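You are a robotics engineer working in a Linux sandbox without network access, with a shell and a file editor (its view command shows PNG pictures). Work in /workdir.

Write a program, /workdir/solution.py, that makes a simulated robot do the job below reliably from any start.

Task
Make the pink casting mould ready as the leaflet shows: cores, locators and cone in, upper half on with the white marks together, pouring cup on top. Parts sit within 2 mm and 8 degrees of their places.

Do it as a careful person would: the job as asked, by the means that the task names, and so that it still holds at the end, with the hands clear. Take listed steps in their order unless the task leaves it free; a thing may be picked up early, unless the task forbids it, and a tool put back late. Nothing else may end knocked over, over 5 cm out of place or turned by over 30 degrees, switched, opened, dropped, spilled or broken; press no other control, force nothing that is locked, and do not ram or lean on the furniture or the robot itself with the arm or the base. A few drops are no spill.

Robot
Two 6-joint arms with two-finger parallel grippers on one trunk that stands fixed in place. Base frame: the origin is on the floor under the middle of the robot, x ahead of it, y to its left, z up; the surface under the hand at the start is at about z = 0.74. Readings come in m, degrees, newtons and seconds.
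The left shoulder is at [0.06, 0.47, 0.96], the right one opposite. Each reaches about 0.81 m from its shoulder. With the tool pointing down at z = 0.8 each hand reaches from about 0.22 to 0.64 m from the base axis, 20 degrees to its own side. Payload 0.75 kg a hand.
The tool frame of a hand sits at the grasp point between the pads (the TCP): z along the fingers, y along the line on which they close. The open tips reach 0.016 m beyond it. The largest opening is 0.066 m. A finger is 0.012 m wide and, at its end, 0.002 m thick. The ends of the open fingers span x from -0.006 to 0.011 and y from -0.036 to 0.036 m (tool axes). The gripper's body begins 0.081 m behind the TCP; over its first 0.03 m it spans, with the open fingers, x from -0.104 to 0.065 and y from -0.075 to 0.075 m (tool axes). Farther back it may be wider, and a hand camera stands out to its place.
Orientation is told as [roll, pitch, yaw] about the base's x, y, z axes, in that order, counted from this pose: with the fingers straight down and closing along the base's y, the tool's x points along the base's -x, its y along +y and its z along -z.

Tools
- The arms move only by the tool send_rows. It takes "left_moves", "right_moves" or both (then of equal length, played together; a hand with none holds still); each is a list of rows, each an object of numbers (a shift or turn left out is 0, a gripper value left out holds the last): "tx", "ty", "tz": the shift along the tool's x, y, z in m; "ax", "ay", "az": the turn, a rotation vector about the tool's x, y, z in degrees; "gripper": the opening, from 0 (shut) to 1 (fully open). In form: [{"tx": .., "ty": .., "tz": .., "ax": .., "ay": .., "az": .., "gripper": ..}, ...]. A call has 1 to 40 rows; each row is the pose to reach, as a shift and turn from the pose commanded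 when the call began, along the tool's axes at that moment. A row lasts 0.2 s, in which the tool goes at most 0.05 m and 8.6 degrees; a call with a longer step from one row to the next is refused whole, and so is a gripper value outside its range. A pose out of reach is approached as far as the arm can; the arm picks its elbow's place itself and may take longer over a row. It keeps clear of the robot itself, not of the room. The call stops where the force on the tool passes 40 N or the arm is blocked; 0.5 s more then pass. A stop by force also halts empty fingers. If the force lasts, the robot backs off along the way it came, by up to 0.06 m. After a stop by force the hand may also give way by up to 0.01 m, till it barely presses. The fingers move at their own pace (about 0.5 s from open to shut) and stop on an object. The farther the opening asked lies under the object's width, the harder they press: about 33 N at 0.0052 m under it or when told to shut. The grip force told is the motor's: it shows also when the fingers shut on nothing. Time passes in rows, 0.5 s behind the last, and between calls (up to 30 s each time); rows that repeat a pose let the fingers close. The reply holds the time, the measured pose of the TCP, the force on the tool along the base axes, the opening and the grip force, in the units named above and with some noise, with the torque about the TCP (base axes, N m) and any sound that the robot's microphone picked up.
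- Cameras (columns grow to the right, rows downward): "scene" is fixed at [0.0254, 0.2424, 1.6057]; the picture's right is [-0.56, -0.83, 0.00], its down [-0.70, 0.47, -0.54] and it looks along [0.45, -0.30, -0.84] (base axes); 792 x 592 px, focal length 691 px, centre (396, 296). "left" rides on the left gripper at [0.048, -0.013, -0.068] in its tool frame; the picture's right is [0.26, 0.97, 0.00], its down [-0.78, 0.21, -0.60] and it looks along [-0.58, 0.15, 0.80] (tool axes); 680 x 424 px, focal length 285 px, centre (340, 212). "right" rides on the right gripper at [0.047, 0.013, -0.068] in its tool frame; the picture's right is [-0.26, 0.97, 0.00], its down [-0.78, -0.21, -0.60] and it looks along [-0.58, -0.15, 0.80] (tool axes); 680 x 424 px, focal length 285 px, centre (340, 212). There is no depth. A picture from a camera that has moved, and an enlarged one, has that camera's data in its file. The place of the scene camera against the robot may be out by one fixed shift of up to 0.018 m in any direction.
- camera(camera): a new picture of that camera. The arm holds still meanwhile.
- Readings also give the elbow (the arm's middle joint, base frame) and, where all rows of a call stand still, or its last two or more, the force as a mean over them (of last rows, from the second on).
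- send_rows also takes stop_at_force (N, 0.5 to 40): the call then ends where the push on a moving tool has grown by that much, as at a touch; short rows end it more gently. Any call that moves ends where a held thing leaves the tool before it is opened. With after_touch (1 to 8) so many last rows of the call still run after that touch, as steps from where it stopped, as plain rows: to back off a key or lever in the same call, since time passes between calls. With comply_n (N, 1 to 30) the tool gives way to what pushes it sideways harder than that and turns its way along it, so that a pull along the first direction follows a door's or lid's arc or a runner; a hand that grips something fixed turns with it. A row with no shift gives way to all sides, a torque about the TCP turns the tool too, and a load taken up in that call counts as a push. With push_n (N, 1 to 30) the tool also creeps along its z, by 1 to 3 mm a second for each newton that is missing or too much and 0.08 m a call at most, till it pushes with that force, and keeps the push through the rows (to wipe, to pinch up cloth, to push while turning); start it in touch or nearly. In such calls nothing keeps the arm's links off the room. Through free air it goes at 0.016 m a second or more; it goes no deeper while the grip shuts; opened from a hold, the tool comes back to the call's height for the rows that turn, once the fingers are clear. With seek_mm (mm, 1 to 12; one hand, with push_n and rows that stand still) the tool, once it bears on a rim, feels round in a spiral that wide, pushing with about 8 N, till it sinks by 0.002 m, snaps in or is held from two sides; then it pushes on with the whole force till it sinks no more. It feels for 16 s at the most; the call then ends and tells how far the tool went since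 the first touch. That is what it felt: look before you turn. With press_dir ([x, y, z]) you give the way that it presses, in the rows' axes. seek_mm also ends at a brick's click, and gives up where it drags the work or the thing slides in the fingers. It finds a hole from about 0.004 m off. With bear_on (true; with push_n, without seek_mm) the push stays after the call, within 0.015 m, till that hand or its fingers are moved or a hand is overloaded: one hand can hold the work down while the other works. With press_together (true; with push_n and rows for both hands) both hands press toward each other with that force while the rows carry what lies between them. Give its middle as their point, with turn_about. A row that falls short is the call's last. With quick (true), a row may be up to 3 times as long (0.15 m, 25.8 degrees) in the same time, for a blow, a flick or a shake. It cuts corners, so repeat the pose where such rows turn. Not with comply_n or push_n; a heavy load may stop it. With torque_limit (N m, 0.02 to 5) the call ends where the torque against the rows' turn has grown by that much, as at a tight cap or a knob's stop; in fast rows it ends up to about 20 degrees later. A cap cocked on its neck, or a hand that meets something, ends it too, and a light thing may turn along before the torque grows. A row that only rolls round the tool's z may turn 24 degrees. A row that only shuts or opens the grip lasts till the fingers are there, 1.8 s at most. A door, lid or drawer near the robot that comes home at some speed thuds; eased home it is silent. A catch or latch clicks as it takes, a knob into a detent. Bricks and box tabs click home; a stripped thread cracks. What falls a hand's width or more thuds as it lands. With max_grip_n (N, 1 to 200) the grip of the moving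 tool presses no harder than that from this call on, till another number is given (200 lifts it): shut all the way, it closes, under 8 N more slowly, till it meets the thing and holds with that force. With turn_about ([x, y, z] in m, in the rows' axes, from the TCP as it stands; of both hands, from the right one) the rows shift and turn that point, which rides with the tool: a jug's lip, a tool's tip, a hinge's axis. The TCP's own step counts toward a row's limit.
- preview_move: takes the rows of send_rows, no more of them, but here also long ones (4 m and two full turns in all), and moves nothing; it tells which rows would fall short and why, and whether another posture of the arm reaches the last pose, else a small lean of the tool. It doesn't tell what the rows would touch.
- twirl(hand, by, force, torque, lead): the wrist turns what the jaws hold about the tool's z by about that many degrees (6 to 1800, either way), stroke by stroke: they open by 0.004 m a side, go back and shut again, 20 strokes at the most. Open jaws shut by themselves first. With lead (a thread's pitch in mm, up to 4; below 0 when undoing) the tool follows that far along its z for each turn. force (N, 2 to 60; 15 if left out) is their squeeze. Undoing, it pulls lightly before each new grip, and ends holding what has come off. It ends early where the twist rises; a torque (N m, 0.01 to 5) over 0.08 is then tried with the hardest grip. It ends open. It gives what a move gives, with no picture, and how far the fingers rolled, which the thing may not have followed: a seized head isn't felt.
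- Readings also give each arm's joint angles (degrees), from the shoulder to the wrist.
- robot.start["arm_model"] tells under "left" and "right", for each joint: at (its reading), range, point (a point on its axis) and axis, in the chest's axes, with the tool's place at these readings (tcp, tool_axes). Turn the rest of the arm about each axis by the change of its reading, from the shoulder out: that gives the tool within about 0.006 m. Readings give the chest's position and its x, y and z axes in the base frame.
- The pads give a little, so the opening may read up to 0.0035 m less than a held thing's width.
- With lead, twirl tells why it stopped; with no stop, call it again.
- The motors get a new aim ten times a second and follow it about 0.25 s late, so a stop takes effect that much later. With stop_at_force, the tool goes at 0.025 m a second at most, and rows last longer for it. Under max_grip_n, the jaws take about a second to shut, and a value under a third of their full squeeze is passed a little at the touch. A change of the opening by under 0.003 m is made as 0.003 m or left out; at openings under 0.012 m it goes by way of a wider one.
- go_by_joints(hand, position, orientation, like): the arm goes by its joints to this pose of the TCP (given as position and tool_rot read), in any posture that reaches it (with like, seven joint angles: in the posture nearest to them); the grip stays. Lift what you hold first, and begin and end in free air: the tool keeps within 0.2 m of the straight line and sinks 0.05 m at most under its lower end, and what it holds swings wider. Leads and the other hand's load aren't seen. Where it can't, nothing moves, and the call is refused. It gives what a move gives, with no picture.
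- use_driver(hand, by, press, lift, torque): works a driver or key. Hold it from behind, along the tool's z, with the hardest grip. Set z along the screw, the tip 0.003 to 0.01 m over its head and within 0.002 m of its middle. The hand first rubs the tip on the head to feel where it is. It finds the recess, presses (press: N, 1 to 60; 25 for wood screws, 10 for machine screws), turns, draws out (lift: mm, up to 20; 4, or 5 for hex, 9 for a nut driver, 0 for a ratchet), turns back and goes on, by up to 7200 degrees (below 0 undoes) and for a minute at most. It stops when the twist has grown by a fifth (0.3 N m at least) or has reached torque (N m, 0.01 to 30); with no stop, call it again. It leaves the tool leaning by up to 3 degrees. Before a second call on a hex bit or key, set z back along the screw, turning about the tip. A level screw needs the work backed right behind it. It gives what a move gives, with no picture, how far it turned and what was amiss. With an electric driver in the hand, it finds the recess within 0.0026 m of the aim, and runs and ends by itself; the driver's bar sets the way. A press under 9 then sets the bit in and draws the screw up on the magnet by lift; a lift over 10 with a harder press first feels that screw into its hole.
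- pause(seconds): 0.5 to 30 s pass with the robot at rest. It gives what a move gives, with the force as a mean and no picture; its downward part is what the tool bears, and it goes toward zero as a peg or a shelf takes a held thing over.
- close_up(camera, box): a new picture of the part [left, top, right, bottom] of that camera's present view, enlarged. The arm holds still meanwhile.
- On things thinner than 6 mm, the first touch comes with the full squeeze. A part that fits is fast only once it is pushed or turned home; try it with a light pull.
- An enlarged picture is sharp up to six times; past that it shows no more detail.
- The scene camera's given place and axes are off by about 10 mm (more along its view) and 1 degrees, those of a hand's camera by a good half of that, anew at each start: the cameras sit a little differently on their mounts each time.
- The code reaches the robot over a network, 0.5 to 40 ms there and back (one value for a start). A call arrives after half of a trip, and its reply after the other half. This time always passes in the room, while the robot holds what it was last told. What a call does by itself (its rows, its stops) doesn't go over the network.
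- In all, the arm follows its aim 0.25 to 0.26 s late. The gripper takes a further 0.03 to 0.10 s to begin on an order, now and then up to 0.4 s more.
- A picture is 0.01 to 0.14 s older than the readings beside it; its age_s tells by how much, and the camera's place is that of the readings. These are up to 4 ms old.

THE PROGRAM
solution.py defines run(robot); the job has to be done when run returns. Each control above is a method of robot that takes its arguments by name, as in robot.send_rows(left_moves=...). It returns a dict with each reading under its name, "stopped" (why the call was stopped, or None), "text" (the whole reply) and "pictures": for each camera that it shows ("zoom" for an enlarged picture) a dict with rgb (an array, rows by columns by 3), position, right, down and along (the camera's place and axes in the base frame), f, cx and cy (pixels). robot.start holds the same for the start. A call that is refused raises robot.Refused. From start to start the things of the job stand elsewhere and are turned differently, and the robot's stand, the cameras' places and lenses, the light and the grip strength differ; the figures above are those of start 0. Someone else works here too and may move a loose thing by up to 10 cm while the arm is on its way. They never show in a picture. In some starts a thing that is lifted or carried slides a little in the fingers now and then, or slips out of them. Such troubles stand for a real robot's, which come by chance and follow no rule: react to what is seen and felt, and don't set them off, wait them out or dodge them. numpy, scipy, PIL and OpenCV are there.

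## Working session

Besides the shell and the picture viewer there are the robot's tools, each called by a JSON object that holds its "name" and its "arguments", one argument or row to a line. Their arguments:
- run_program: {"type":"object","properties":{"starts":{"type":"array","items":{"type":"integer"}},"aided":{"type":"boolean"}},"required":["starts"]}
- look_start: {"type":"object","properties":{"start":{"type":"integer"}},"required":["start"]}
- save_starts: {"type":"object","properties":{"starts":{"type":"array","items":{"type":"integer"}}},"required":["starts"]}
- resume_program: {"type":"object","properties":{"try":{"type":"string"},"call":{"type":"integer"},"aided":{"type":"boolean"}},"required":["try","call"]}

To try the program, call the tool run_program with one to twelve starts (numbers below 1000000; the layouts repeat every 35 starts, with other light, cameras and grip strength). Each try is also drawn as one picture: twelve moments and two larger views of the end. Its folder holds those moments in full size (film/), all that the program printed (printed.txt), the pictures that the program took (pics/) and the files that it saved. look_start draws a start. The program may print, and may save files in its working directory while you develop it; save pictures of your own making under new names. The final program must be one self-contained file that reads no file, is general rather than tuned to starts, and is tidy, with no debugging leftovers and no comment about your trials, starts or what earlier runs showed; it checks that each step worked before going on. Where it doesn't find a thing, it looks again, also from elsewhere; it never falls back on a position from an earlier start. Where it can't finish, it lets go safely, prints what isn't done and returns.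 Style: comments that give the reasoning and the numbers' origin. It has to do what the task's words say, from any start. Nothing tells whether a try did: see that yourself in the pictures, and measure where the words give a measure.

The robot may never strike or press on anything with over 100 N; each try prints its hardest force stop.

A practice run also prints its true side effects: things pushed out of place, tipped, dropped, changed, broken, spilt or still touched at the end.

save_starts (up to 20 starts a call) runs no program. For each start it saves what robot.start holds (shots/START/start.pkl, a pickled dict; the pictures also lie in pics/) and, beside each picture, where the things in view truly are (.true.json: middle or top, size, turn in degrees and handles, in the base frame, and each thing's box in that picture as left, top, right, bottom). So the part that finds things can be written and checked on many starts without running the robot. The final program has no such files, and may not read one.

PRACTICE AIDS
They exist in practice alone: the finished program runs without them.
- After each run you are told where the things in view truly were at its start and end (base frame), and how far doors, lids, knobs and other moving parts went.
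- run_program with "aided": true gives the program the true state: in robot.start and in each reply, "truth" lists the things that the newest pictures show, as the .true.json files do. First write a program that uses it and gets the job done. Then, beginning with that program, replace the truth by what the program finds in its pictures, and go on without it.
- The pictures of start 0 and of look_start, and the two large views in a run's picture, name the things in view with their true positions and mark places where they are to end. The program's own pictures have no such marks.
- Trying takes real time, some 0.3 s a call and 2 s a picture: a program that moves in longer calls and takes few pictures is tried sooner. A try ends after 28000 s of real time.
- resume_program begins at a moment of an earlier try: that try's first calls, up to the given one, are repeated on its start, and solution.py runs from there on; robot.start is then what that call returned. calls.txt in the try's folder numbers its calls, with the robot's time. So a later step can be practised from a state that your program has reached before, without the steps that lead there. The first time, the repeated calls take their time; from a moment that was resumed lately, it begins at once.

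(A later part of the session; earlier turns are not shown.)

```bash
cd /workdir && cat src/e_space.py src/f_plan.py
```

```text
# ---------------------------------------------------------------------------
# The bench, mapped from above in cells of 2 mm
# ---------------------------------------------------------------------------

MAP_CORNER = np.array([0.0, -800.0])
MAP_POINTS = np.dstack([*np.meshgrid(np.arange(0, 1000, 2.0), np.arange(-800, 800, 2.0)),
                        np.zeros((800, 500))])
BOARD_CORNERS = np.array([[-120, -335, 0], [120, -335, 0], [120, 335, 0], [-120, 335, 0.0]])
# The wooden ring for the cup, in the board's frame.
CUP_RING = np.array([70, 280, 14]) + 21 * level(np.arange(0, 360, 20.0))
CLOTH_TOP, LEAFLET_TOP = 800.0, 1000.0


def cells_of(points):
    return ((np.asarray(points)[..., :2] - MAP_CORNER) / 2).round().astype(np.int32)


def cells_near(point, radius):
    return length((MAP_POINTS - point)[..., :2]) < radius


def mapped(view, image, height):
    """The picture laid out on the map at this height; zero beyond 50 degrees from plumb."""
    pixels = view.pixels(MAP_POINTS + [0, 0, height]).astype(np.float32)
    laid = cv2.remap(image, pixels, None, cv2.INTER_NEAREST)
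    laid[~cells_near(view.eye, 1.2 * (view.eye[Z] - height))] = 0
    return laid


def small(mask, area):
    """The patches of a map's mask that are under so many square millimetres."""
    _, numbers, stats, _ = cv2.connectedComponentsWithStats(mask.astype(np.uint8))
    return mask & (4 * stats[:, cv2.CC_STAT_AREA] < area)[numbers]


class HeightMap:
    """How high things stand."""

    def __init__(self, heights):
        self.heights = np.array(heights, np.float32)

    def add(self, corners, margin=0.0):
        """Raise the ground under the hull of these points to the highest of them."""
        mask = np.zeros(self.heights.shape, np.uint8)
        hull = cv2.convexHull(cells_of(corners))
        cv2.fillConvexPoly(mask, hull, 1)
        if margin >= 2:
            cv2.polylines(mask, [hull], True, 1, int(margin))
        np.maximum(self.heights, np.float32(corners[:, Z].max()), out=self.heights, where=mask > 0)

    def at(self, points):
        cells = cells_of(points).clip(0, [499, 799])
        return self.heights[cells[..., 1], cells[..., 0]]

    def clearance(self, hands, points):
        """For each pose of the hand, how far its lowest point stays above what is under it."""
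        placed = carry(hands, points)
        return (placed[..., Z] - self.at(placed)).min(-1)


def find_board(views):
    """The frame of the board, which lies square on the bench, from the edges that lie in wood."""
    edges, counts = np.zeros((2, 800, 500), np.float32)
    for view in views:
        wood = shrunk(mapped(view, colours(view), BOARD_TOP) == WOOD, 2.5)
        shades = np.log(mapped(view, blurred(view.rgb, 0.8), BOARD_TOP).astype(np.float32) + 20)
        along_y, along_x = ((slope**2).sum(-1) for slope in np.gradient(shades, axis=(0, 1)))
        edges += wood * (along_x - along_y) / (blurred(along_x + along_y, 2.5) + 0.03**2)
        counts += wood
    template = np.zeros((336, 121), np.float32)
    template[:, [0, -1]], template[[0, -1]] = 1, -1
    scores = cv2.matchTemplate(edges / (counts + 1), template, cv2.TM_CCORR)
    column, row = cv2.minMaxLoc(scores)[3]
    return shift_to(MAP_POINTS[row, column] - BOARD_CORNERS[0] + [0, 0, BOARD_TOP])


class Bench:
    """What the wide pictures have shown: bare wood, things in the way, and likely parts."""

    def __init__(self):
        self.board = None
        self.wood, self.bare = np.zeros((2, 800, 500), bool)
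        self.cloth_votes, self.part_votes = np.zeros((2, 800, 500), np.float32)
        self.upper_half_at = None
        # Till it is mapped, all is taken to be as high as the cup, with the leaflet at the back.
        self.fixed = self.with_robot(np.where(MAP_POINTS[..., X] > 690, LEAFLET_TOP, CLOTH_TOP))

    @staticmethod
    def with_robot(heights):
        """The plate that carries the arms ends at x = 185 and z = 815; the arms shun it too."""
        return np.where(MAP_POINTS[..., X] < 200, np.maximum(heights, 830), heights)

    def take_in(self, views, mould):
        """Update the map from these views, in which the known parts are masked."""
        odd, pink, seen = np.zeros((3, 800, 500), np.float32)
        for view in views:
            labels = colours(view)
            on_table = mapped(view, labels, 746)
            self.wood |= on_table == WOOD
            self.cloth_votes += 2.0 * np.isin(on_table, (BRASS, OTHER)) - (on_table != UNSEEN)
            # For a part that lies on it, the lower half with its white mark is just more ground.
            on_mould = view.cover(carry(mould @ shift(z=-MOULD_THICKNESS), DISC.corners), 1) > 0
            mark = np.vstack([WHITE_MARK, WHITE_MARK + [12, 0, -MOULD_THICKNESS]])
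            on_mark = view.cover(carry(mould, mark), 2 * view.scale(origin(mould))) > 0
            labels[on_mould & (labels == PINK) | on_mark & (labels != UNSEEN)] = WOOD
            laid = mapped(view, labels, 762)
            # Paper and cloth are pale and large; a cone's top is 700 mm2 and the cup 3000 at most.
            pale = small(np.isin(laid, (WHITE, PINK, BRASS)), 1500) & (laid != PINK)
            patches = small(opened(pale | np.isin(laid, (DARK, GREY, OTHER)), 1.25), 5000)
            shown = shrunk(laid != UNSEEN, 3.5)
            odd += patches & shown
            pink += (laid == PINK) & shown
            seen += shown
        self.note_halves(mould, pink / (seen + 0.5))
        self.bare = self.wood & ~small(self.wood, 50000)
        if self.board is None:
            self.board = find_board(views)
        self.fixed = self.with_robot(self.standing())
        amid_wood = ((blurred(self.bare.astype(np.float32), 15) - 0.35) / 0.35).clip(0, 1)
        self.part_votes = blurred(odd, 1.5) / (blurred(seen, 1.5) + 1) * amid_wood

    def note_halves(self, mould, pink):
        """Find the upper half roughly. What is under the halves counts as wood."""
        disc = cv2.resize(DISC_PICTURE, (101, 101), interpolation=cv2.INTER_AREA)
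        _, share, _, (column, row) = cv2.minMaxLoc(cv2.filter2D(pink, -1, disc / disc.sum()))
        self.upper_half_at = MAP_POINTS[row, column] + [0, 0, MOULD_TOP] if share > 0.35 else None
        for middle in (origin(mould), self.upper_half_at):
            if middle is not None:
                self.wood |= cells_near(middle, MOULD_RADIUS + 6)

    def standing(self):
        """Heights of the board and of all that is wider than the cup and never showed wood."""
        x, y, _ = np.moveaxis(MAP_POINTS - origin(self.board), -1, 0)
        things = grown(shrunk(~self.bare, 18), 20) & ~self.bare & (x > x[self.bare].min() + 15)
        tall = grown(things & (blurred(self.cloth_votes, 8) <= 0) & (x > 125), 1)
        # Behind the board stands the leaflet, which leans back by 30 degrees; then comes a bin.
        foot = cv2.erode(np.where(tall, x, 999).min(1, keepdims=True), np.ones((25, 1)))
        slope = np.where(y < 260, (TABLE_TOP + 4 + 1.8 * (x - foot)).clip(max=LEAFLET_TOP), LEAFLET_TOP)
        ground = HeightMap(np.select([tall, things], [slope, CLOTH_TOP], TABLE_TOP))
        ground.add(carry(self.board, BOARD_CORNERS), 2)
        ground.add(carry(self.board, CUP_RING), 3)
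        return ground.heights

    def likely_parts(self, least):
        """Points with at least these votes for a part, the best first."""
        votes, points = self.part_votes.copy(), []
        while votes.max() > least and len(points) < 30:
            points.append(MAP_POINTS[np.unravel_index(votes.argmax(), votes.shape)] + [0, 0, 762])
            votes[cells_near(points[-1], 17)] = 0
        return points

    def dismiss(self, point, radius):
        self.part_votes[cells_near(point, radius)] = 0

    def free_spots(self, ground, kind):
        """Points to set a part down on: flat, bare as far as the fingers reach, and well apart."""
        spots = []
        for height in (BOARD_TOP, TABLE_TOP):
            room = shrunk(self.bare & (ground.heights == height), max(34, kind.radius + 4) / 2)
            for point in MAP_POINTS[::5, ::5][room[::5, ::5]] + [0, 0, height]:
                near = abs(point[Y]) < 330 + kind.radius and point[X] < 600
                if near and all(length(point - spot) > 65 for spot in spots):
                    spots.append(point)
        return np.array(spots).reshape(-1, 3)


# ---------------------------------------------------------------------------
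# Keeping the hand clear
# ---------------------------------------------------------------------------

DOWN = np.array([0, 0, -1.0])


def hand_points(gap):
    """Points on the fingers, the camera and the gripper's body, in the hand's frame."""
    points = []
    for side in (-1, 1):
        for back in (1e-3, 5, 10, 16, 24, 34, 46, 60, 78):
            ring = finger(side, gap, back)[0]
            points += [ring, (ring + np.roll(ring, 1, 0)) / 2]
    # The robot's description gives the body's extent; the camera is a 36 mm cube at its place.
    points.append(np.stack(grid(np.linspace(-45, 62, 6), np.linspace(-75, 75, 9), [-97]), -1))
    points.append(np.stack(grid([30, 45, 60], np.linspace(-32, 32, 5), [-78]), -1))
    points.append(np.stack(grid([-107, -85, -65], [-30, -10, 10, 30], [-110, -135]), -1))
    return np.concatenate(points)


def strain(angles, slack=0.0):
    """A cost that grows as a posture nears a joint's limit; infinite within `slack` of it."""
    room = np.minimum(angles - LOWEST_ANGLES, HIGHEST_ANGLES - angles)
    cost = (((15 - room).clip(0) / 15)**2).sum(-1)
    return np.where((room > slack).all(-1), cost, np.inf)


def travel(arm, hand, ground, gap=None, held=None, margin=18.0):
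    """Go to a pose by the joints, which avoids the wrist's singularity, lifted where needed."""
    goal = arm.angles_for(hand)
    points = np.concatenate([hand_points(arm.gap), hand_points(arm.gap if gap is None else gap)])
    if held is not None:
        points = np.concatenate([points, held.skin])
    points = np.concatenate([points + offset for offset in np.r_[np.eye(3), -np.eye(3)] * [5, 5, 0]])
    step = step_between(arm.hand, hand)
    count = int(max(length(step[:3]) / 8, abs(goal - arm.angles).max() / 2)) + 2
    hands = arm.calibration.hand(arm.side, np.linspace(arm.angles, goal, count))
    room = ground.clearance(hands, points)
    lifts = (np.minimum(margin, np.linspace(room[0], room[-1], count)) - room).clip(0)
    # A ramp of 8 mm a step on both sides of each lift keeps the way smooth.
    apart = abs(np.arange(count) - np.arange(count)[:, None])
    lifts = (lifts - 8 * (apart - 1).clip(0)).max(1).clip(0)
    path = arm.angles_for(shift(z=lifts) @ hands)
    pace = 3 if held is None else 2
    kept = np.r_[np.arange(0 if lifts[0] > 2 else 1, count - 1)[::pace], count - 1]
    arm.follow(np.vstack([path[kept], goal]) if lifts[-1] > 0 else path[kept], gap)
    # Friction explains a degree at most. More means that the robot has altered the command.
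    if abs(arm.angles - goal).max() > 2.5:
        arm.restate_aim()
        arm.follow(goal[None])


def viewpoints(arm, target, distance, ground):
    """Poses that show the target just ahead of the fingertips: hands, sight lines and costs."""
    yaws, pitches = grid(np.arange(0, 360, 15.0), np.arange(-30, 61, 10.0))
    hands = hand_frame(np.zeros(3), yaws, pitches)
    sights = hands[:, :3, :3] @ unit([8, 0, 0] - origin(arm.mount))
    hands = shift_to(target - distance * sights - hands[:, :3, :3] @ origin(arm.mount)) @ hands
    angles = arm.angles_for(hands)
    costs = strain(angles) + abs(angles - arm.angles).max(1) / 200
    room = np.min([ground.clearance(shift(x, y) @ hands, hand_points(WIDEST_GAP))
                   for x, y in ((8, 0), (-8, 0), (0, 8), (0, -8))], 0)
    return hands, sights, np.where(room > 12, costs, np.inf)


# ---------------------------------------------------------------------------
# Planning. A part goes from one pose to another if one arm can hold it in the
# same way at both. Where it can't go straight to its seat (it lies on its side,
# or only the other arm reaches the seat), it is set down and taken anew.
# ---------------------------------------------------------------------------

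REGRASP_COST = 6.0


class Holds:
    """The ways to hold a kind of part: hand frames in the part's frame."""

    def __init__(self, kind):
        yaws, pitches = grid(np.arange(0, 360, 10.0), np.arange(-180, 180, 5.0))
        hands = hand_frame([0, 0, kind.grip_height], yaws, pitches)
        self.costs = np.zeros(len(hands))
        if kind is UPPER:
            # The camera sees the white mark between the fingers up to 40 degrees to either side.
            self.costs = np.select([abs(pitches) > 40, abs(wrapped(yaws)) > 30], [np.inf, 1.5])
        # Holds of a round part that differ only in yaw are the same hold.
        self.groups = np.arange(len(hands)) if kind.keyed else np.arange(len(hands)) % 72
        self.on_tip = np.zeros(len(hands), bool)
        if kind is DROP:
            # Its facets lie flat on the pads at 10 and 30 degrees; beyond, a pad meets the tip.
            askew = abs(wrapped(2 * yaws)) / 2
            self.on_tip = askew > 30
            self.costs = np.select([self.on_tip, askew % 20 == 0], [2.0, 0.4], askew / 100)
            # Taken by its two ends it can be rolled to a side on which it is easier to take.
            sides, rolls = grid([-90.0, 90.0], np.arange(0, 360, 10.0))
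            ends = shift(-1.5, 0, 11) @ about(Z, rolls) @ about(X, sides)
            hands = np.concatenate([hands, ends])
            self.costs = np.r_[self.costs, np.zeros(len(ends))]
            self.on_tip = np.r_[self.on_tip, np.zeros(len(ends), bool)]
            self.groups = np.arange(len(hands))
        gripped = kind.solid.corners[kind.solid.corners[:, Z] > 30 * (kind is UPPER) - 1]
        across = carry(inverse(hands), gripped)[..., Y]
        self.widths = np.ptp(across, axis=1)
        # The tips reach 2.5 mm past the part's axis, so that the pads bear on it, not their ends.
        self.hands = hands @ shift(0, (across.max(1) + across.min(1)) / 2, 2.5)


HOLDS = {kind: Holds(kind) for kind in LEAFLET_ORDER}


def opening_for(width):
    return np.minimum(width + 11, WIDEST_GAP)


def pose_costs(arm, hands, gap, ground, slack):
    """How awkward these poses of the hand are; infinite where out of reach or too near a thing."""
    tilts = 180 - lean(hands)
    costs = strain(arm.angles_for(hands), max(slack, 0)) + (tilts / 35)**2 + (hands[:, Z, Y] / 0.2)**2
    good = np.flatnonzero(np.isfinite(costs))
    costs[good] += strain(arm.angles_for(shift(z=35) @ hands[good])) / 4
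    points = hand_points(gap)
    tips = points[:, Z] > -20
    for chunk in np.array_split(good, len(good) // 2000 + 1):
        placed = carry(hands[chunk], points)
        room = placed[..., Z] - ground.at(placed)
        body = room[:, ~tips].min(1, initial=99)
        blocked = (room[:, tips].min(1, initial=99) < slack / 2 - 1.5) | (body < 3 + slack)
        costs[chunk] += np.where(blocked, np.inf, ((22 - body).clip(0) / 10)**2)
    return costs


def graded_costs(arm, hands, widths, ground, slack):
    """The pose costs for hands that are each opened for a grip of its own width."""
    costs, gaps = np.zeros(len(hands)), 2 * np.round(opening_for(widths) / 2)
    for gap in np.unique(gaps):
        costs[gaps == gap] = pose_costs(arm, hands[gaps == gap], gap, ground, slack)
    return costs


def hold_costs(arm, kind, frames, ground):
    """The cost of each hold at each of these poses of the part."""
    holds = HOLDS[kind]
    up = frames[:, Z, :3]
    usable = ((up @ holds.hands[:, :3, Z].T < -np.cos(np.radians(53)))
              & (abs(up @ holds.hands[:, :3, Y].T) < np.sin(np.radians(22))) & np.isfinite(holds.costs))
    # A pad can take a drop core's tip only if that points well up from the table.
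    usable &= ~holds.on_tip | (up[:, [X]] < -0.3) | (abs(up[:, [Z]]) > 0.9)
    which, how = np.nonzero(usable)
    costs = np.full(usable.shape, np.inf, np.float32)
    # 3 mm and degrees are kept in hand, as the part will not sit quite as planned.
    costs[which, how] = graded_costs(arm, frames[which] @ holds.hands[how], holds.widths[how], ground, 3)
    return costs + holds.costs


def by_group(kind, costs):
    return costs if kind.keyed else costs.reshape(len(costs), -1, 72).min(1)


def variants(kind, frame):
    """The frames that describe the same pose; a round part is spun so that its y is level."""
    if not kind.keyed:
        frame = frame @ about(Z, heading(-frame[Z, :3]))
    return np.array([frame, kind.flipped(frame)] if kind.two_ended else [frame])


def wariness(hands, tried):
    """A cost for poses of the hand that are like those of grips that have come to nothing."""
    costs = np.zeros(hands.shape[:-2])
    for hand in tried:
        # Scaled so that a turn of 20 degrees counts as much as a shift of 25 mm.
        costs += 2 * np.exp(-(((hands - hand) * [2, 2, 2, 0.04])**2).sum((-1, -2)))
    return costs


def plan_transfer(arms, kind, frame, seats, spots, ground, tried):
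    """The first step of the cheapest way to one of the seats, or None.

    Gives the arm, the hand's pose, the grip's width, the part's frame as it is meant to be held,
    the poses at which to put it (the seats first) and the cost that is left from each.
    """
    starts = variants(kind, frame)
    wary = wariness(starts[:, None] @ HOLDS[kind].hands, tried)
    takes = [hold_costs(arm, kind, starts, ground) + wary for arm in arms]
    targets, left = np.array(seats), np.zeros(len(seats))
    puts = [by_group(kind, hold_costs(arm, kind, targets, ground)) for arm in arms]

    def onward():
        return [(put + left[:, None]).min(0) for put in puts]

    def totals():
        return np.array([take + rest[HOLDS[kind].groups] for take, rest in zip(takes, onward())])

    # Ways with a stop are only worked out while they might be cheaper than the best so far.
    for number, (tip, spin) in enumerate(kind.rests):
        if totals().min() < REGRASP_COST * (2.5 if number else 1) or not len(spots):
            break
        spot, yaw = grid(np.arange(len(spots)), np.arange(0, 360, 30.0 if tip or kind.keyed else 360))
        stages = kind.resting(spots[spot], yaw, tip, spin)
        puts = [np.vstack([put, by_group(kind, hold_costs(arm, kind, stages, ground))])
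                for arm, put in zip(arms, puts)]
        targets, left = np.concatenate([targets, stages]), np.r_[left, np.full(len(stages), np.inf)]
        for _ in range(3):
            via = np.min([(put + rest).min(1) for put, rest in zip(puts, onward())], 0)
            left = np.minimum(left, via + REGRASP_COST)
    costs = totals()
    if not np.isfinite(costs.min()):
        return None
    arm, start, hold = np.unravel_index(costs.argmin(), costs.shape)
    hand = starts[start] @ HOLDS[kind].hands[hold]
    return arms[arm], hand, HOLDS[kind].widths[hold], starts[start], targets, left


def plan_pinch(arms, kind, frame, ground, tried):
    """A hold, square or not, on a part that no proper one reaches: arm, hand and width, or None.

    It serves to bring the part nearer. At need the margins for the ground are used up.
    """
    point = carry(frame, np.array([kind.middle if kind.two_ended else [0, 0, kind.grip_height]]))[0]
    hands = hand_frame(point, *grid(np.arange(0, 360, 5.0), np.arange(-50, 51, 2.5)))
    across = carry(inverse(hands) @ frame, kind.solid.corners)[..., Y]
    widths = np.ptp(across, axis=1)
    hands = hands @ shift(0, (across.max(1) + across.min(1)) / 2, 2.5)
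    extra = 4 * abs(hands[:, :3, Y] @ frame[:3, Z]) + wariness(hands, tried)
    for slack in (2, -1, -4):
        costs = np.array([graded_costs(arm, hands, widths, ground, slack) + extra for arm in arms])
        costs[:, widths > WIDEST_GAP - 5] = np.inf
        arm, best = np.unravel_index(costs.argmin(), costs.shape)
        if np.isfinite(costs[arm, best]):
            return arms[arm], hands[best], widths[best]
    return None


def put_costs(arm, hands, ground, slack=0):
    """The pose costs for a hand that puts a part down; it may lean up to 58 degrees for that."""
    usable = (lean(hands) > 122 + slack) & (abs(hands[:, Z, Y]) < np.sin(np.radians(28 - slack)))
    costs = np.full(len(hands), np.inf)
    costs[usable] = pose_costs(arm, hands[usable], opening_for(arm.gap), ground, slack)
    return costs + abs(arm.angles_for(hands) - arm.angles).max(1, initial=0) / 400


def plan_put(arm, kind, held, targets, left, ground):
    """The best target for the part as it truly sits in the hand: its number and pose, or None."""
    spins = about(Z, np.zeros(1) if kind.keyed else np.arange(0, 360, 5.0))
    which, spin = grid(np.flatnonzero(np.isfinite(left)), np.arange(len(spins)))
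    frames = targets[which] @ spins[spin]
    costs = put_costs(arm, frames @ inverse(held), ground) + left[which]
    if not np.isfinite(costs).any():
        return None
    return which[costs.argmin()], frames[costs.argmin()]
```

```bash
cd /workdir && cat src/g_scene.py
```

```text
# ---------------------------------------------------------------------------
# Looking: what is known of the bench, and how it is kept up to date
# ---------------------------------------------------------------------------

# Each hand looks over its own half of the bench; one picture covers 400 mm from 300 mm up.
SURVEY_POINTS = [np.array([x, y, BOARD_TOP]) for row, y in enumerate((300, 110, -80, -300))
                 for x in (280, 430, 580)[::1 if row % 2 else -1]]
# An outline on the wood's grain alone scores about 0.15, a polished part 0.45 or more.
LEAST_SCORE = 0.28
# How far over its seat a part that misses its hole comes to rest.
ENTRIES = {CONE: 4, DROP: 10, ROUND: 8, LOCATOR: 6, UPPER: 14, CUP: 14}


class GivenUp(Exception):
    """The job can't be finished."""


class Part:
    def __init__(self, kind, frame):
        self.kind, self.frame = kind, frame

    def carried_by(self, frame):
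        return Part(self.kind, frame @ self.frame)

    @property
    def middle(self):
        return carry(self.frame, self.kind.middle[None])[0]

    @property
    def corners(self):
        return carry(self.frame, self.kind.solid.corners)

    @property
    def blocks(self):
        return [carry(self.frame, block) for block in self.kind.blocks]

    def misfit(self, frame):
        """How far its foot, its top or its pointed side lies from where that frame has them."""
        kind = self.kind
        points = np.array([[0, 0, 0], [0, 0, kind.height], [-kind.radius * kind.keyed, 0, 0]])
        return length(carry(variants(kind, self.frame), points) - carry(frame, points)).max(1).min()

    @property
    def skin(self):
        """Its corners, and points between them and its axis."""
        corners = self.kind.solid.corners
        return carry(self.frame, np.vstack([corners * [size, size, 1] for size in (1, 0.7, 0.35)]))

    def righted(self):
        """The part turned about its middle into the nearest resting pose."""
        frame, middle = self.frame, shift_to(self.kind.middle)
        turn = (self.kind.rest_of(frame, 180) - lean(frame)) * level(heading(frame[:3, Z]) + 90)
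        return Part(self.kind, nudged(frame @ middle, np.r_[0, 0, 0, turn]) @ inverse(middle))

    def settled(self):
        """The part put exactly into the resting pose, and on the surface, that it is near to."""
        part = self.righted()
        drops = np.array([TABLE_TOP, BOARD_TOP, MOULD_TOP]) - part.corners[:, Z].min()
        drop = drops[abs(drops).argmin()]
        near = abs(drop) < 4 and self.kind.rest_of(self.frame) is not None
        return part.carried_by(shift(z=drop)) if near else self


def seat_scores(part, views):
    kind, seat = part.kind, part.frame
    top = part.corners[kind.solid.corners[:, Z] > kind.height - 2]
    tones = [pinkness(blurred(view.rgb, 0.7))[view.cover(top) & view.free > 0] for view in views]
    solid = Above(kind.solid, ENTRIES[kind] + 1)
    _, home = fit_solid(solid, seat, views, spread_of(0.25, 0.3, 1, kind.keyed), 4, 0.6, 0.01)
    _, free = fit_solid(solid, shift(z=3) @ seat, views, spread_of(1, 3, 4, 3 * kind.keyed), 6, 0.6)
    return home, free, min([(tone < 0).mean() for tone in tones if len(tone)], default=0)


def is_seated(part, views):
    """Whether these views, given in the lower half's frame, show the part in its seat."""
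    home, free, solid = seat_scores(part, views)
    # The freer fit always scores a little better, so it counts only if it does so clearly.
    return solid > 0.8 and home > max(free - 0.15, 0.65 if part.kind is LOCATOR else 0.25)


class Scene:
    def __init__(self, robot):
        self.calibration, self.bench = Calibration(), Bench()
        self.arms = [Arm(robot, side, self.calibration) for side in ("right", "left")]
        self.unparked = list(self.arms)
        self.calibrated = self.mould_found = self.mapped = False
        # Loose parts are given in the base's frame, seated ones in the lower half's.
        self.loose, self.seated = [], []
        self.chance = np.random.default_rng(0)

    @property
    def mould(self):
        return self.calibration.mould()

    @property
    def closed(self):
        return not self.empty_seats(UPPER)

    def parts(self):
        return self.loose + [part.carried_by(self.mould) for part in self.seated]

    def empty_seats(self, kind):
        return [seat for seat in kind.seats
                if all(length(origin(seat) - origin(part.frame)) > 1 for part in self.seated)]

    def lying_about(self, kind):
        return [part for part in self.loose if part.kind is kind]

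    def missing(self, kind):
        return max(len(self.empty_seats(kind)) - len(self.lying_about(kind)), 0)

    def ground(self, without=None):
        ground = HeightMap(self.bench.fixed)
        if self.mould_found:
            ground.add(carry(self.mould @ shift(z=-MOULD_THICKNESS), DISC.corners))
        for part in self.parts():
            if part is not without:
                for block in part.blocks:
                    ground.add(block, 2)
        return ground

    def high_ground(self):
        """The ground for an empty hand that looks about: an unknown part may stand anywhere."""
        return HeightMap(np.maximum(self.ground().heights, 790))

    def park(self, arm):
        beside = hand_frame([380, 0.95 * SHOULDERS[arm.side][Y], 1000], 0.0, 0.0)
        travel(arm, beside, self.high_ground(), WIDEST_GAP)
        self.unparked.remove(arm)

    def use(self, arm):
        """Only one arm is over the bench at a time."""
        for other in list(self.unparked):
            if other is not arm:
                self.park(other)
        self.unparked = [arm]

    def arm_for(self, point):
        return min(self.arms, key=lambda arm: length(point - SHOULDERS[arm.side])
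                   - 50 * (arm in self.unparked))

    def look_at(self, arm, point, distance, slant, others=(), postures=()):
        """Bring the camera to see the point, some degrees from plumb and unlike these other
        views and postures. False if the arm can't."""
        self.use(arm)
        ground = self.high_ground()
        hands, sights, costs = viewpoints(arm, point, distance, ground)
        costs += ((angle_between(sights, DOWN) - slant) / 27)**2
        for view in others:
            costs += ((60 - angle_between(sights, point - view.eye)).clip(0) / 20)**2
        for angles in postures:
            costs += 3 * np.exp(-(length(arm.angles_for(hands) - angles) / 70)**2)
        # A little chance keeps a repeated look from being the very same.
        costs += self.chance.uniform(0, 0.3, len(costs))
        if np.isfinite(costs).any():
            travel(arm, hands[costs.argmin()], ground, WIDEST_GAP)
        return np.isfinite(costs).any()

    @staticmethod
    def masked(view, parts):
        view = copy.copy(view)
        for part in parts:
            for block in part.blocks:
                view.hide(block, 1.5 * view.scale(part.middle))
        return view

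    def sight_mould(self, arm, view):
        """The lower half's frame as this view shows it, or None. Corrects the calibration."""
        if self.closed:
            return self.sight_closed_mould(view)
        found, before = None, arm.hand
        if self.mould_found:
            bare = self.masked(view, [part.carried_by(self.mould) for part in self.seated])
            found = track_engraving(bare, match_engraving(bare, self.mould, 20, (-3, 0, 3)))
        if not (found and self.calibration.learn(arm.side, arm.angles, *found)):
            found = find_lower_half(view)
            if not found:
                return None
            # If the lower half has moved, the board with all that is on it may have done so too.
            self.mapped &= length(origin(found[0]) - origin(self.mould)) < 10
            self.calibration.release_mould(found[0])
            self.calibration.learn(arm.side, arm.angles, *found)
            self.mould_found = True
        view.place = arm.hand @ inverse(before) @ view.place
        return arm.hand @ inverse(before) @ found[0]

    def sight_closed_mould(self, view):
        """Once it is on, the upper half stands for the lower one."""
        guesses, neck = [self.mould], neck_pixel(view)
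        if neck is not None:
            middle = view.on_plane(neck, MOULD_TOP + UPPER.height)
            guesses.append(shift(*(middle - origin(self.mould))[:2]) @ self.mould)
        fits = [fit_solid(DISC, guess, [view], spread_of(2, 1, 0), 6, 0.6) for guess in guesses]
        frame, score = max(fits, key=lambda fit: fit[1])
        if score < 0.45:
            return None
        self.calibration.release_mould(frame)
        return frame

    def find_mould(self):
        """Look for the lower half where it was last, or else from the bench's middle outwards."""
        first = origin(self.mould) if self.mould_found else np.array([440, -40, MOULD_TOP])
        for point in [first, *sorted(SURVEY_POINTS, key=lambda point: length(point - first))]:
            arm = self.arm_for(point)
            if self.look_at(arm, point, 300, 0) and self.sight_mould(arm, arm.picture()) is not None:
                return
        raise GivenUp("the lower half can't be found")

    def find_mount(self, arm):
        """The black fingertips may stand before something dark; then try over the bare board."""
        found = [arm.find_mount()]
        for point in SURVEY_POINTS[4:8]:
            if found[-1][0] < 0.8 and self.look_at(arm, point, 220, 20):
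                found.append(arm.find_mount())
        arm.mount = max(found, key=lambda fit: fit[0])[1]

    def calibrate(self, arm):
        """Five sights of the lower half from unlike postures bring the model to about 0.5 mm."""
        postures = []
        for distance in (280, 200, 260, 200, 170, 300, 240, 200, 260):
            if len(postures) < 5 and self.look_at(arm, origin(self.mould), distance, 15,
                                                  postures=postures):
                if self.sight_mould(arm, arm.picture()) is not None:
                    postures.append(arm.angles)
        if len(postures) < 3:
            self.find_mould()

    def prepare(self):
        for arm in self.arms:
            arm.restate_aim()
        for arm in self.arms:
            self.find_mount(arm)
        self.find_mould()
        for arm in self.arms:
            self.calibrate(arm)
        self.calibrated = True

    def map_bench(self):
        self.bench, self.loose = Bench(), []
        self.survey(SURVEY_POINTS)
        self.mapped = True

    def survey(self, points, least=0.25):
        """Map the bench around these points, and examine what may be a missing part."""
        views = []
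        for point in points:
            arm = self.arm_for(point)
            if self.look_at(arm, point, 300, 0):
                views.append(arm.picture())
                if not self.closed and length(point - origin(self.mould)) < 150:
                    self.sight_mould(arm, views[-1])
        self.bench.take_in([self.masked(view, self.parts()) for view in views], self.mould)
        if self.missing(UPPER) and self.bench.upper_half_at is not None:
            self.examine_upper_half(self.bench.upper_half_at)
        while True:
            count = sum(self.missing(kind) for kind in LEAFLET_ORDER if kind is not UPPER)
            points = self.bench.likely_parts(least)[:count]
            if not points:
                return
            self.examine(min(points, key=lambda point: length(point - origin(self.unparked[0].hand))))

    def search(self, kind, last_seen=None):
        """Look for a missing part: where it was last seen, then all over, each time less choosy."""
        if last_seen is not None and self.missing(kind):
            ring = last_seen * [1, 1, 0] + [0, 0, BOARD_TOP] + 70 * level(np.arange(0, 360, 90.0))
            self.survey(ring.clip([280, -330, 0], [580, 330, BOARD_TOP]))
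        for least in (0.25, 0.18, 0.12):
            if self.missing(kind):
                self.survey(SURVEY_POINTS + self.chance.uniform(-40, 40, (12, 3)) * [1, 1, 0], least)

    def examine(self, point):
        """See from two sides what lies at the point, and note it if it is a part."""
        self.bench.dismiss(point, 17)
        arm, patches = self.arm_for(point), []
        for _ in range(3):
            if len(patches) < 2 and self.look_at(arm, point, 170, 32, [seen.view for seen in patches]):
                patch = Patch(self.masked(arm.picture(point, 100), self.parts()), point)
                if not patch.area and not patches:
                    return
                if patch.area:
                    patches.append(patch)
                    point = meeting_point([seen.sight for seen in patches], point)
        kind, frame, score = recognise(patches, point) if len(patches) == 2 else (None, None, 0)
        if score > LEAST_SCORE:
            part = Part(kind, frame).settled()
            self.bench.dismiss(part.middle, 2 * kind.radius)
            self.note(part)

    def forget_near(self, point):
        self.loose = [part for part in self.loose if length(part.middle - point) > 10]

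    def note(self, part):
        self.forget_near(part.middle)
        for seat in self.empty_seats(part.kind):
            if part.misfit(self.mould @ seat) < 2:
                return self.seated.append(Part(part.kind, seat))
        self.loose.append(part)

    def examine_upper_half(self, point):
        """Find the upper half near the point. Only with all pins in it can it lie so low on them."""
        arm, sights, neck = self.arm_for(point), [], np.r_[point[:2], MOULD_TOP + 30]
        for _ in range(5):
            if not self.look_at(arm, neck - [0, 0, 20], 260, 30, [view for view, _ in sights]):
                continue
            view = arm.picture(neck - [0, 0, 20], 250)
            pixel = neck_pixel(view)
            if pixel is None:
                continue
            sights.append((view, view.rays(pixel)))
            neck, views = meeting_point(sights, neck), [view for view, _ in sights]
            frame, score = upper_half_under(views, neck) if len(views) > 1 else (None, 0)
            frame = turned_to_mark(views, frame) if score > LEAST_SCORE else None
            if frame is not None:
                self.bench.dismiss(neck, MOULD_RADIUS)
                shifted, turned = step_between(self.mould, frame).reshape(2, 3)
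                if abs(shifted[Z]) < 1.8 and lean(frame) < 1 and length(turned) < 10:
                    self.calibration.release_mould(frame)
                    return self.seated.append(Part(UPPER, np.eye(4)))
                return self.loose.append(Part(UPPER, frame).settled())

    def inspect(self):
        """See from at least two sides which of the open seats are filled; False if some don't show."""
        parts = [Part(kind, seat) for kind in ([CUP] if self.closed else INSERTS) for seat in kind.seats]
        middles, showings = np.array([part.middle for part in parts]), np.zeros(len(parts))
        point = carry(self.mould, middles).mean(0)
        arm, views, taken = self.arm_for(point), [], []
        for _ in range(4):
            if showings.min() < 2 and self.look_at(arm, point, 250, 35, taken):
                taken.append(arm.picture(point, 200))
                mould = self.sight_mould(arm, taken[-1])
                if mould is not None:
                    views.append(taken[-1].from_within(mould))
                    showings += views[-1].shows(middles)
        if not showings.all():
            self.find_mould()
            return False
        filled = [part for part in parts if is_seated(part, views)]
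        self.seated = [part for part in self.seated if self.closed and part.kind is not CUP] + filled
        for part in filled:
            self.forget_near(part.carried_by(self.mould).middle)
        return True

    def confirm(self, arm, part):
        """The part as a last look from just above shows it, or None if it has gone."""
        kind, resting = part.kind, part.kind.rest_of(part.frame) is not None
        view = arm.picture() if kind is UPPER else arm.picture(part.middle, 2 * kind.height + 20)
        freedom = spread_of(2, 0.5 if resting else 1.2, 0 if resting else 2,
                            0 if kind is UPPER or lean(part.frame) < 1 and not kind.keyed else 5)
        frame, score = fit_solid(kind.solid, part.frame, [view], freedom, 6, 0.6)
        if kind is not UPPER:
            patch = Patch(view, part.middle)
            score *= patch.area > 0 and patch.share_inside(kind, frame)**0.5
        return Part(kind, frame) if score > LEAST_SCORE else None

    def lose(self, part):
        """The part is not known to be where it was thought to be."""
        self.loose = [other for other in self.loose if other is not part]
        if part.kind is UPPER:
            self.examine_upper_half(part.middle)
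        else:
            if length((part.middle - origin(self.mould))[:2]) < MOULD_RADIUS:
                self.inspect()
            if self.missing(part.kind):
                self.examine(part.middle)
        self.search(part.kind, part.middle)
```

```bash
cd /workdir && cat src/h_job.py; cat build.py; cat ed.py
```

```text
# ---------------------------------------------------------------------------
# The job
# ---------------------------------------------------------------------------

UPPER_HALF_MASS = 0.5
# After two misses the aim is varied by about the doubt in the pictures: in mm, towards the
# camera's side, where it is greatest, and across.
AIM_VARIATIONS = [(0, 0), (0, 0), (0.9, 0), (-0.9, 0), (0, 0.8), (0, -0.8)]


class Job:
    def __init__(self, robot):
        self.scene = Scene(robot)
        self.arm = None
        # The part in the hand, in the hand's frame; the grip's width; where it may be set down.
        self.held, self.width, self.stages = None, 0.0, None
        # The hand's poses in the grips that have been tried since a part last went home.
        self.grips = []
        self.ready_to_close = False

    def undone(self):
        return [kind for kind in LEAFLET_ORDER if self.scene.empty_seats(kind)]

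    def work(self):
        """Take one step after another. A part needs two, and two more for each change of grip."""
        seated, fruitless, stopped = 0, 0, False
        while self.undone():
            if len(self.scene.seated) > seated:
                seated, fruitless, self.grips = len(self.scene.seated), 0, []
            fruitless += 1
            if fruitless > 24:
                raise GivenUp("too many tries have failed")
            try:
                if stopped:
                    self.back_off()
                stopped = False
                self.step(self.undone()[0])
            except Blocked:
                stopped = True

    def step(self, kind):
        scene = self.scene
        if not scene.calibrated:
            scene.prepare()
        elif self.held:
            self.deliver()
        elif not scene.mapped:
            scene.map_bench()
        elif kind is UPPER and not self.ready_to_close:
            self.ready_to_close = scene.inspect() and self.undone()[0] is UPPER
        else:
            self.fetch(kind)

    def back_off(self):
        for arm in self.scene.unparked:
            arm.line(shift(z=30) @ arm.hand)
            arm.restate_aim()

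    def fetch(self, kind):
        scene = self.scene
        if not scene.lying_about(kind):
            scene.search(kind)
        seats = [scene.mould @ seat for seat in scene.empty_seats(kind)]
        if not seats:
            return
        hand = origin(scene.unparked[0].hand)
        parts = sorted(scene.lying_about(kind), key=lambda part: length(part.middle - hand))
        spots = scene.bench.free_spots(scene.ground(), kind)
        for part in parts:
            plan = plan_transfer(scene.arms, kind, part.frame, seats, spots, scene.ground(part), self.grips)
            if plan:
                self.arm, hand, self.width, part.frame, targets, left = plan
                self.stages = targets[len(seats):], left[len(seats):]
                return self.pick(part, hand)
        for part in parts if kind is not UPPER else []:
            plan = plan_pinch(scene.arms, kind, part.frame, scene.ground(part), self.grips)
            if plan:
                (self.arm, hand, self.width), self.stages = plan, None
                return self.pick(part, hand)
        raise GivenUp(f"no {kind.name} can be found or reached")

    def pick(self, part, hand):
        scene, arm = self.scene, self.arm
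        scene.use(arm)
        self.grips.append(hand)
        ground, hold = scene.ground(), inverse(part.frame) @ hand
        # From 40 mm up the part shows between the open fingers.
        rise = np.clip(10 - ground.clearance(hand, hand_points(WIDEST_GAP)), 40, 70)
        travel(arm, shift(z=rise) @ hand, ground, WIDEST_GAP)
        seen = scene.confirm(arm, part)
        if seen is None:
            return scene.lose(part)
        hand = seen.frame @ hold
        arm.grip(opening_for(self.width))
        arm.line(hand, 7)
        arm.settle(hand, 1.2, 2)
        # The pads centre the part and square it up; the rest of the hand's miss stays.
        miss = step_between(np.eye(4), inverse(arm.hand) @ hand) * [1, 0, 1, 0, 1, 1]
        arm.grip(0)
        if not self.gripping():
            self.let_go()
            return scene.lose(part)
        scene.loose.remove(part)
        self.held = Part(part.kind, nudged(np.eye(4), miss) @ inverse(hold))
        arm.set_load(UPPER_HALF_MASS * (part.kind is UPPER))
        arm.line(shift(z=30) @ arm.hand, 8)

    def gripping(self):
        """The thinnest part is 13 mm across, and the pads give by up to 3.5 mm."""
        return 7 < self.arm.gap < self.width + 3

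    def let_go(self):
        arm = self.arm
        arm.follow(arm.angles[None], free=False)
        arm.grip(max(opening_for(self.width), arm.gap + 8))
        self.held = None
        arm.set_load(0.0)
        arm.line(shift(z=35) @ arm.hand, 8)

    def see_held(self, sunk=-1):
        """Measure how the part sits in the fingers; gives the fit's score."""
        arm, kind = self.arm, self.held.kind
        part, solid = self.held.carried_by(arm.hand), Above(kind.solid, sunk)
        view = arm.picture() if kind is UPPER else arm.picture(part.middle, 1.8 * kind.height)
        (ahead, across, along), up, still = arm.hand[:3, :3].T, part.frame[:3, Z], np.zeros(3)
        # It can slide along the pads and swing between them, but hardly do anything else.
        lever = part.corners.mean(0) - origin(arm.hand) + 4 * along
        freedom = [np.r_[ahead, still], np.r_[0.3 * across, still], np.r_[along, still]]
        freedom += [np.r_[np.radians(np.cross(turn, lever)), turn]
                    for turn in [2 * across, 0.5 * np.cross(across, up)] + [4 * up] * (kind is DROP)]
        frame, score = fit_solid(solid, part.frame, [view], np.array(freedom), 6, 0.6)
        for wider in (3, 8):
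            found = fit_solid(solid, part.frame, [view], wider * np.array(freedom), 8, 0.6)
            # A wider search always scores a little better, so it counts only if it does so clearly.
            if found[1] > score + 0.08:
                frame, score = found
        marked = turned_to_mark([view], frame) if kind is UPPER else None
        if score > LEAST_SCORE:
            self.held = Part(kind, inverse(arm.hand) @ (frame if marked is None else marked))
        return score

    def hand_for(self, goal, height):
        """The hand's pose that has the held part so high over the goal."""
        return shift(z=height) @ goal @ inverse(self.held.frame)

    def can_put(self, goal):
        """Whether the hand can still bring the part there, now that it may have slid."""
        return np.isfinite(put_costs(self.arm, self.hand_for(goal, 0)[None], self.scene.ground(), -2)[0])

    def carry_over(self, goal, height):
        travel(self.arm, self.hand_for(goal, height), self.scene.ground(), held=self.held)

    def deliver(self):
        scene, arm, kind = self.scene, self.arm, self.held.kind
        if not self.gripping():
            part, self.held = self.held.carried_by(arm.hand), None
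            arm.set_load(0.0)
            return scene.lose(part.carried_by(shift(z=BOARD_TOP + 10 - part.middle[Z])))
        if self.stages is None or self.see_held() < LEAST_SCORE:
            return self.set_aside()
        seats = [scene.mould @ seat for seat in scene.empty_seats(kind)]
        put = plan_put(arm, kind, self.held.frame, np.concatenate([seats, self.stages[0]]),
                       np.r_[np.zeros(len(seats)), self.stages[1]], scene.ground())
        if put is None:
            return self.set_aside()
        number, goal = put
        if number < len(seats):
            return self.insert(inverse(scene.mould) @ goal)
        self.carry_over(goal, 25)
        self.see_held()
        if self.can_put(goal):
            scene.loose.append(self.set_down(goal))

    def set_down(self, goal):
        """Lower the part the last bit and let go; gives it as it should now stand."""
        arm = self.arm
        arm.line(self.hand_for(goal, 4), 6)
        arm.line(self.hand_for(goal, -1), 2, free=False)
        part = self.held.carried_by(arm.hand).settled()
        self.let_go()
        return part

    def put_away(self):
        """Set the part down on a free spot within easy reach, if possible so that it rests."""
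        scene, part = self.scene, self.held.carried_by(self.arm.hand)
        ground = scene.ground()
        spots = scene.bench.free_spots(ground, part.kind)
        spot, turn = grid(np.arange(len(spots)), np.arange(0, 360, 30.0))
        # Within 480 mm of a shoulder the hand can lean any way.
        far = np.min([length(spots - shoulder) for shoulder in SHOULDERS.values()], 0) - 480
        remoteness = (far.clip(0) / 60)**2 + length(spots - part.middle) / 300
        for posed in (part.righted(), part):
            foot = np.r_[posed.middle[:2], posed.corners[:, Z].min()]
            goals = shift_to(spots[spot]) @ about(Z, turn) @ shift_to(-foot) @ posed.frame
            costs = put_costs(self.arm, self.hand_for(goals, 2), ground, -2) + remoteness[spot]
            if np.isfinite(costs).any():
                self.carry_over(goals[costs.argmin()], 25)
                return self.set_down(goals[costs.argmin()])
        raise GivenUp(f"there is no room to put the {part.kind.name} down")

    def set_aside(self):
        """Put the part away and look at it afresh."""
        self.ready_to_close &= self.held.kind is not UPPER
        self.scene.lose(self.put_away())

    def see_mould(self):
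        """The lower half's frame as it is seen past the held part, or None."""
        view = self.scene.masked(self.arm.picture(), [self.held.carried_by(self.arm.hand)])
        return self.scene.sight_mould(self.arm, view)

    def peek_past_upper_half(self, goal):
        """The upper half hides what is under it, so hold it aside to see the lower one."""
        arm, ground = self.arm, self.scene.ground()
        bearings, distances, heights = grid(np.arange(0, 360, 20.0), [90, 130, 170], [45, 75, 105])
        hands = shift_to(distances[:, None] * level(bearings)) @ self.hand_for(goal, heights)
        costs = strain(arm.angles_for(hands)) + distances / 170 + heights / 200
        costs[ground.clearance(hands, np.vstack([self.held.skin, hand_points(arm.gap)])) < 20] = np.inf
        for number in np.flatnonzero(np.isfinite(costs)):
            view = arm.view_from(hands[number])
            view = self.scene.masked(view, [self.held.carried_by(hands[number])])
            costs[number] -= 4 * view.shows(carry(self.scene.mould, ENGRAVING_EDGES[0])).mean()
        for number in np.argsort(costs + self.scene.chance.uniform(0, 0.3, len(costs)))[:3]:
            if np.isfinite(costs[number]):
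                travel(arm, hands[number], ground, held=self.held)
                mould = self.see_mould()
                if mould is not None:
                    return mould
        return None

    def insert(self, seat):
        scene, arm, kind = self.scene, self.arm, self.held.kind
        entry, expected = ENTRIES[kind], scene.mould
        if kind is UPPER:
            mould = self.peek_past_upper_half(expected @ seat)
        else:
            # The seated parts stand up to 18 mm over the top.
            self.carry_over(expected @ seat, max(kind.depth, entry) + 22)
            mould = self.see_mould()
        if mould is None:
            self.set_aside()
            return scene.find_mould()
        if length(step_between(expected, mould)) > 12:
            return
        if kind is UPPER:
            self.carry_over(scene.mould @ seat, entry + 22)
        for variation in AIM_VARIATIONS:
            arm.line(arm.swung_up(self.hand_for(scene.mould @ seat, entry), 5), 5)
            self.see_held()
            mould = None if kind is UPPER else self.see_mould()
            goal = (scene.mould if mould is None else mould) @ seat
            if not self.can_put(goal) or length(step_between(expected @ seat, goal)) > 12:
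                return arm.line(shift(z=22) @ arm.hand, 5)
            if self.enter(goal, variation):
                self.let_go()
                return self.check_seat(Part(kind, seat))
        arm.line(shift(z=30) @ arm.hand, 5)
        self.set_aside()

    def enter(self, goal, variation):
        """One try at the hole; tells whether the part has gone home."""
        arm, kind = self.arm, self.held.kind
        entry = ENTRIES[kind]
        hover = arm.swung_up(self.hand_for(goal, entry), 5)
        miss = step_between(arm.hand, hover)
        if length(miss[:3] * [1, 1, 0.8]) > 2.5 or length(miss[3:]) > 1.2:
            arm.line(hover, 3)
        towards_camera = heading(arm.hand[:3, X]) + np.array([0, 90])
        mouth = origin(goal) + [0, 0, entry - 0.5] + variation @ level(towards_camera)
        arm.swing_in(origin(self.held.frame), mouth, self.hand_for(goal, -1))
        # Pressed on the rim, the part may have slid up in the fingers; the picture shows that.
        felt = self.height_over(goal)
        self.see_held(entry if kind is not UPPER else -1)
        return max(felt, self.height_over(goal)) < min(entry - 2, 3)

    def height_over(self, goal):
        return origin(self.arm.hand @ self.held.frame)[Z] - origin(goal)[Z]

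    def check_seat(self, part):
        """Look at the part that has just been let go in its seat; in doubt, look more closely."""
        scene = self.scene
        if part.kind in INSERTS:
            view = self.arm.picture()
            mould = scene.sight_mould(self.arm, view)
            if mould is not None and is_seated(part, [view.from_within(mould)]):
                return scene.seated.append(part)
        scene.lose(part.carried_by(scene.mould))

    def finish(self):
        """Leave the hands empty and clear of the work."""
        for _ in range(3):
            try:
                if self.held and self.gripping():
                    self.put_away()
                for arm in list(self.scene.unparked):
                    self.scene.park(arm)
                return
            except Blocked:
                continue
            except GivenUp:
                return


def run(robot):
    job = Job(robot)
    try:
        job.work()
    except GivenUp as reason:
        print(f"Giving up: {reason}.")
    job.finish()
    for kind in job.undone():
        print(f"Not done: {len(job.scene.empty_seats(kind))} x {kind.name}")
"""build.py [experiment.py]: joins src/*.py into core.py, and with the job (or an experiment) into solution.py"""
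import sys, glob
files=sorted(glob.glob('/workdir/src/*.py'))
core=''.join(open(f).read() for f in files)
open('/workdir/core.py','w').write(core)
open('/workdir/solution.py','w').write(core+''.join('\n\n'+open(f).read() for f in sys.argv[1:]))
import glob
def _find(a):
    fs=[f for f in glob.glob('/workdir/src/*.py')+['/workdir/exp/dbg.py']*0 if a in open(f).read()]
    if len(fs)!=1 or open(fs[0]).read().count(a)!=1: print('!!! NO UNIQUE MATCH',fs,repr(a[:90])); return None
    return fs[0]
def sub(a,b):
    p=_find(a)
    if p: s=open(p).read(); open(p,'w').write(s.replace(a,b))
def between(a,b,new):
    p=_find(a)
    if p:
        s=open(p).read(); i=s.index(a)
        if b and b not in s[i+1:]: print('!!! NO END',b); return
        j=s.index(b,i+1) if b else len(s); open(p,'w').write(s[:i]+new+s[j:])
```

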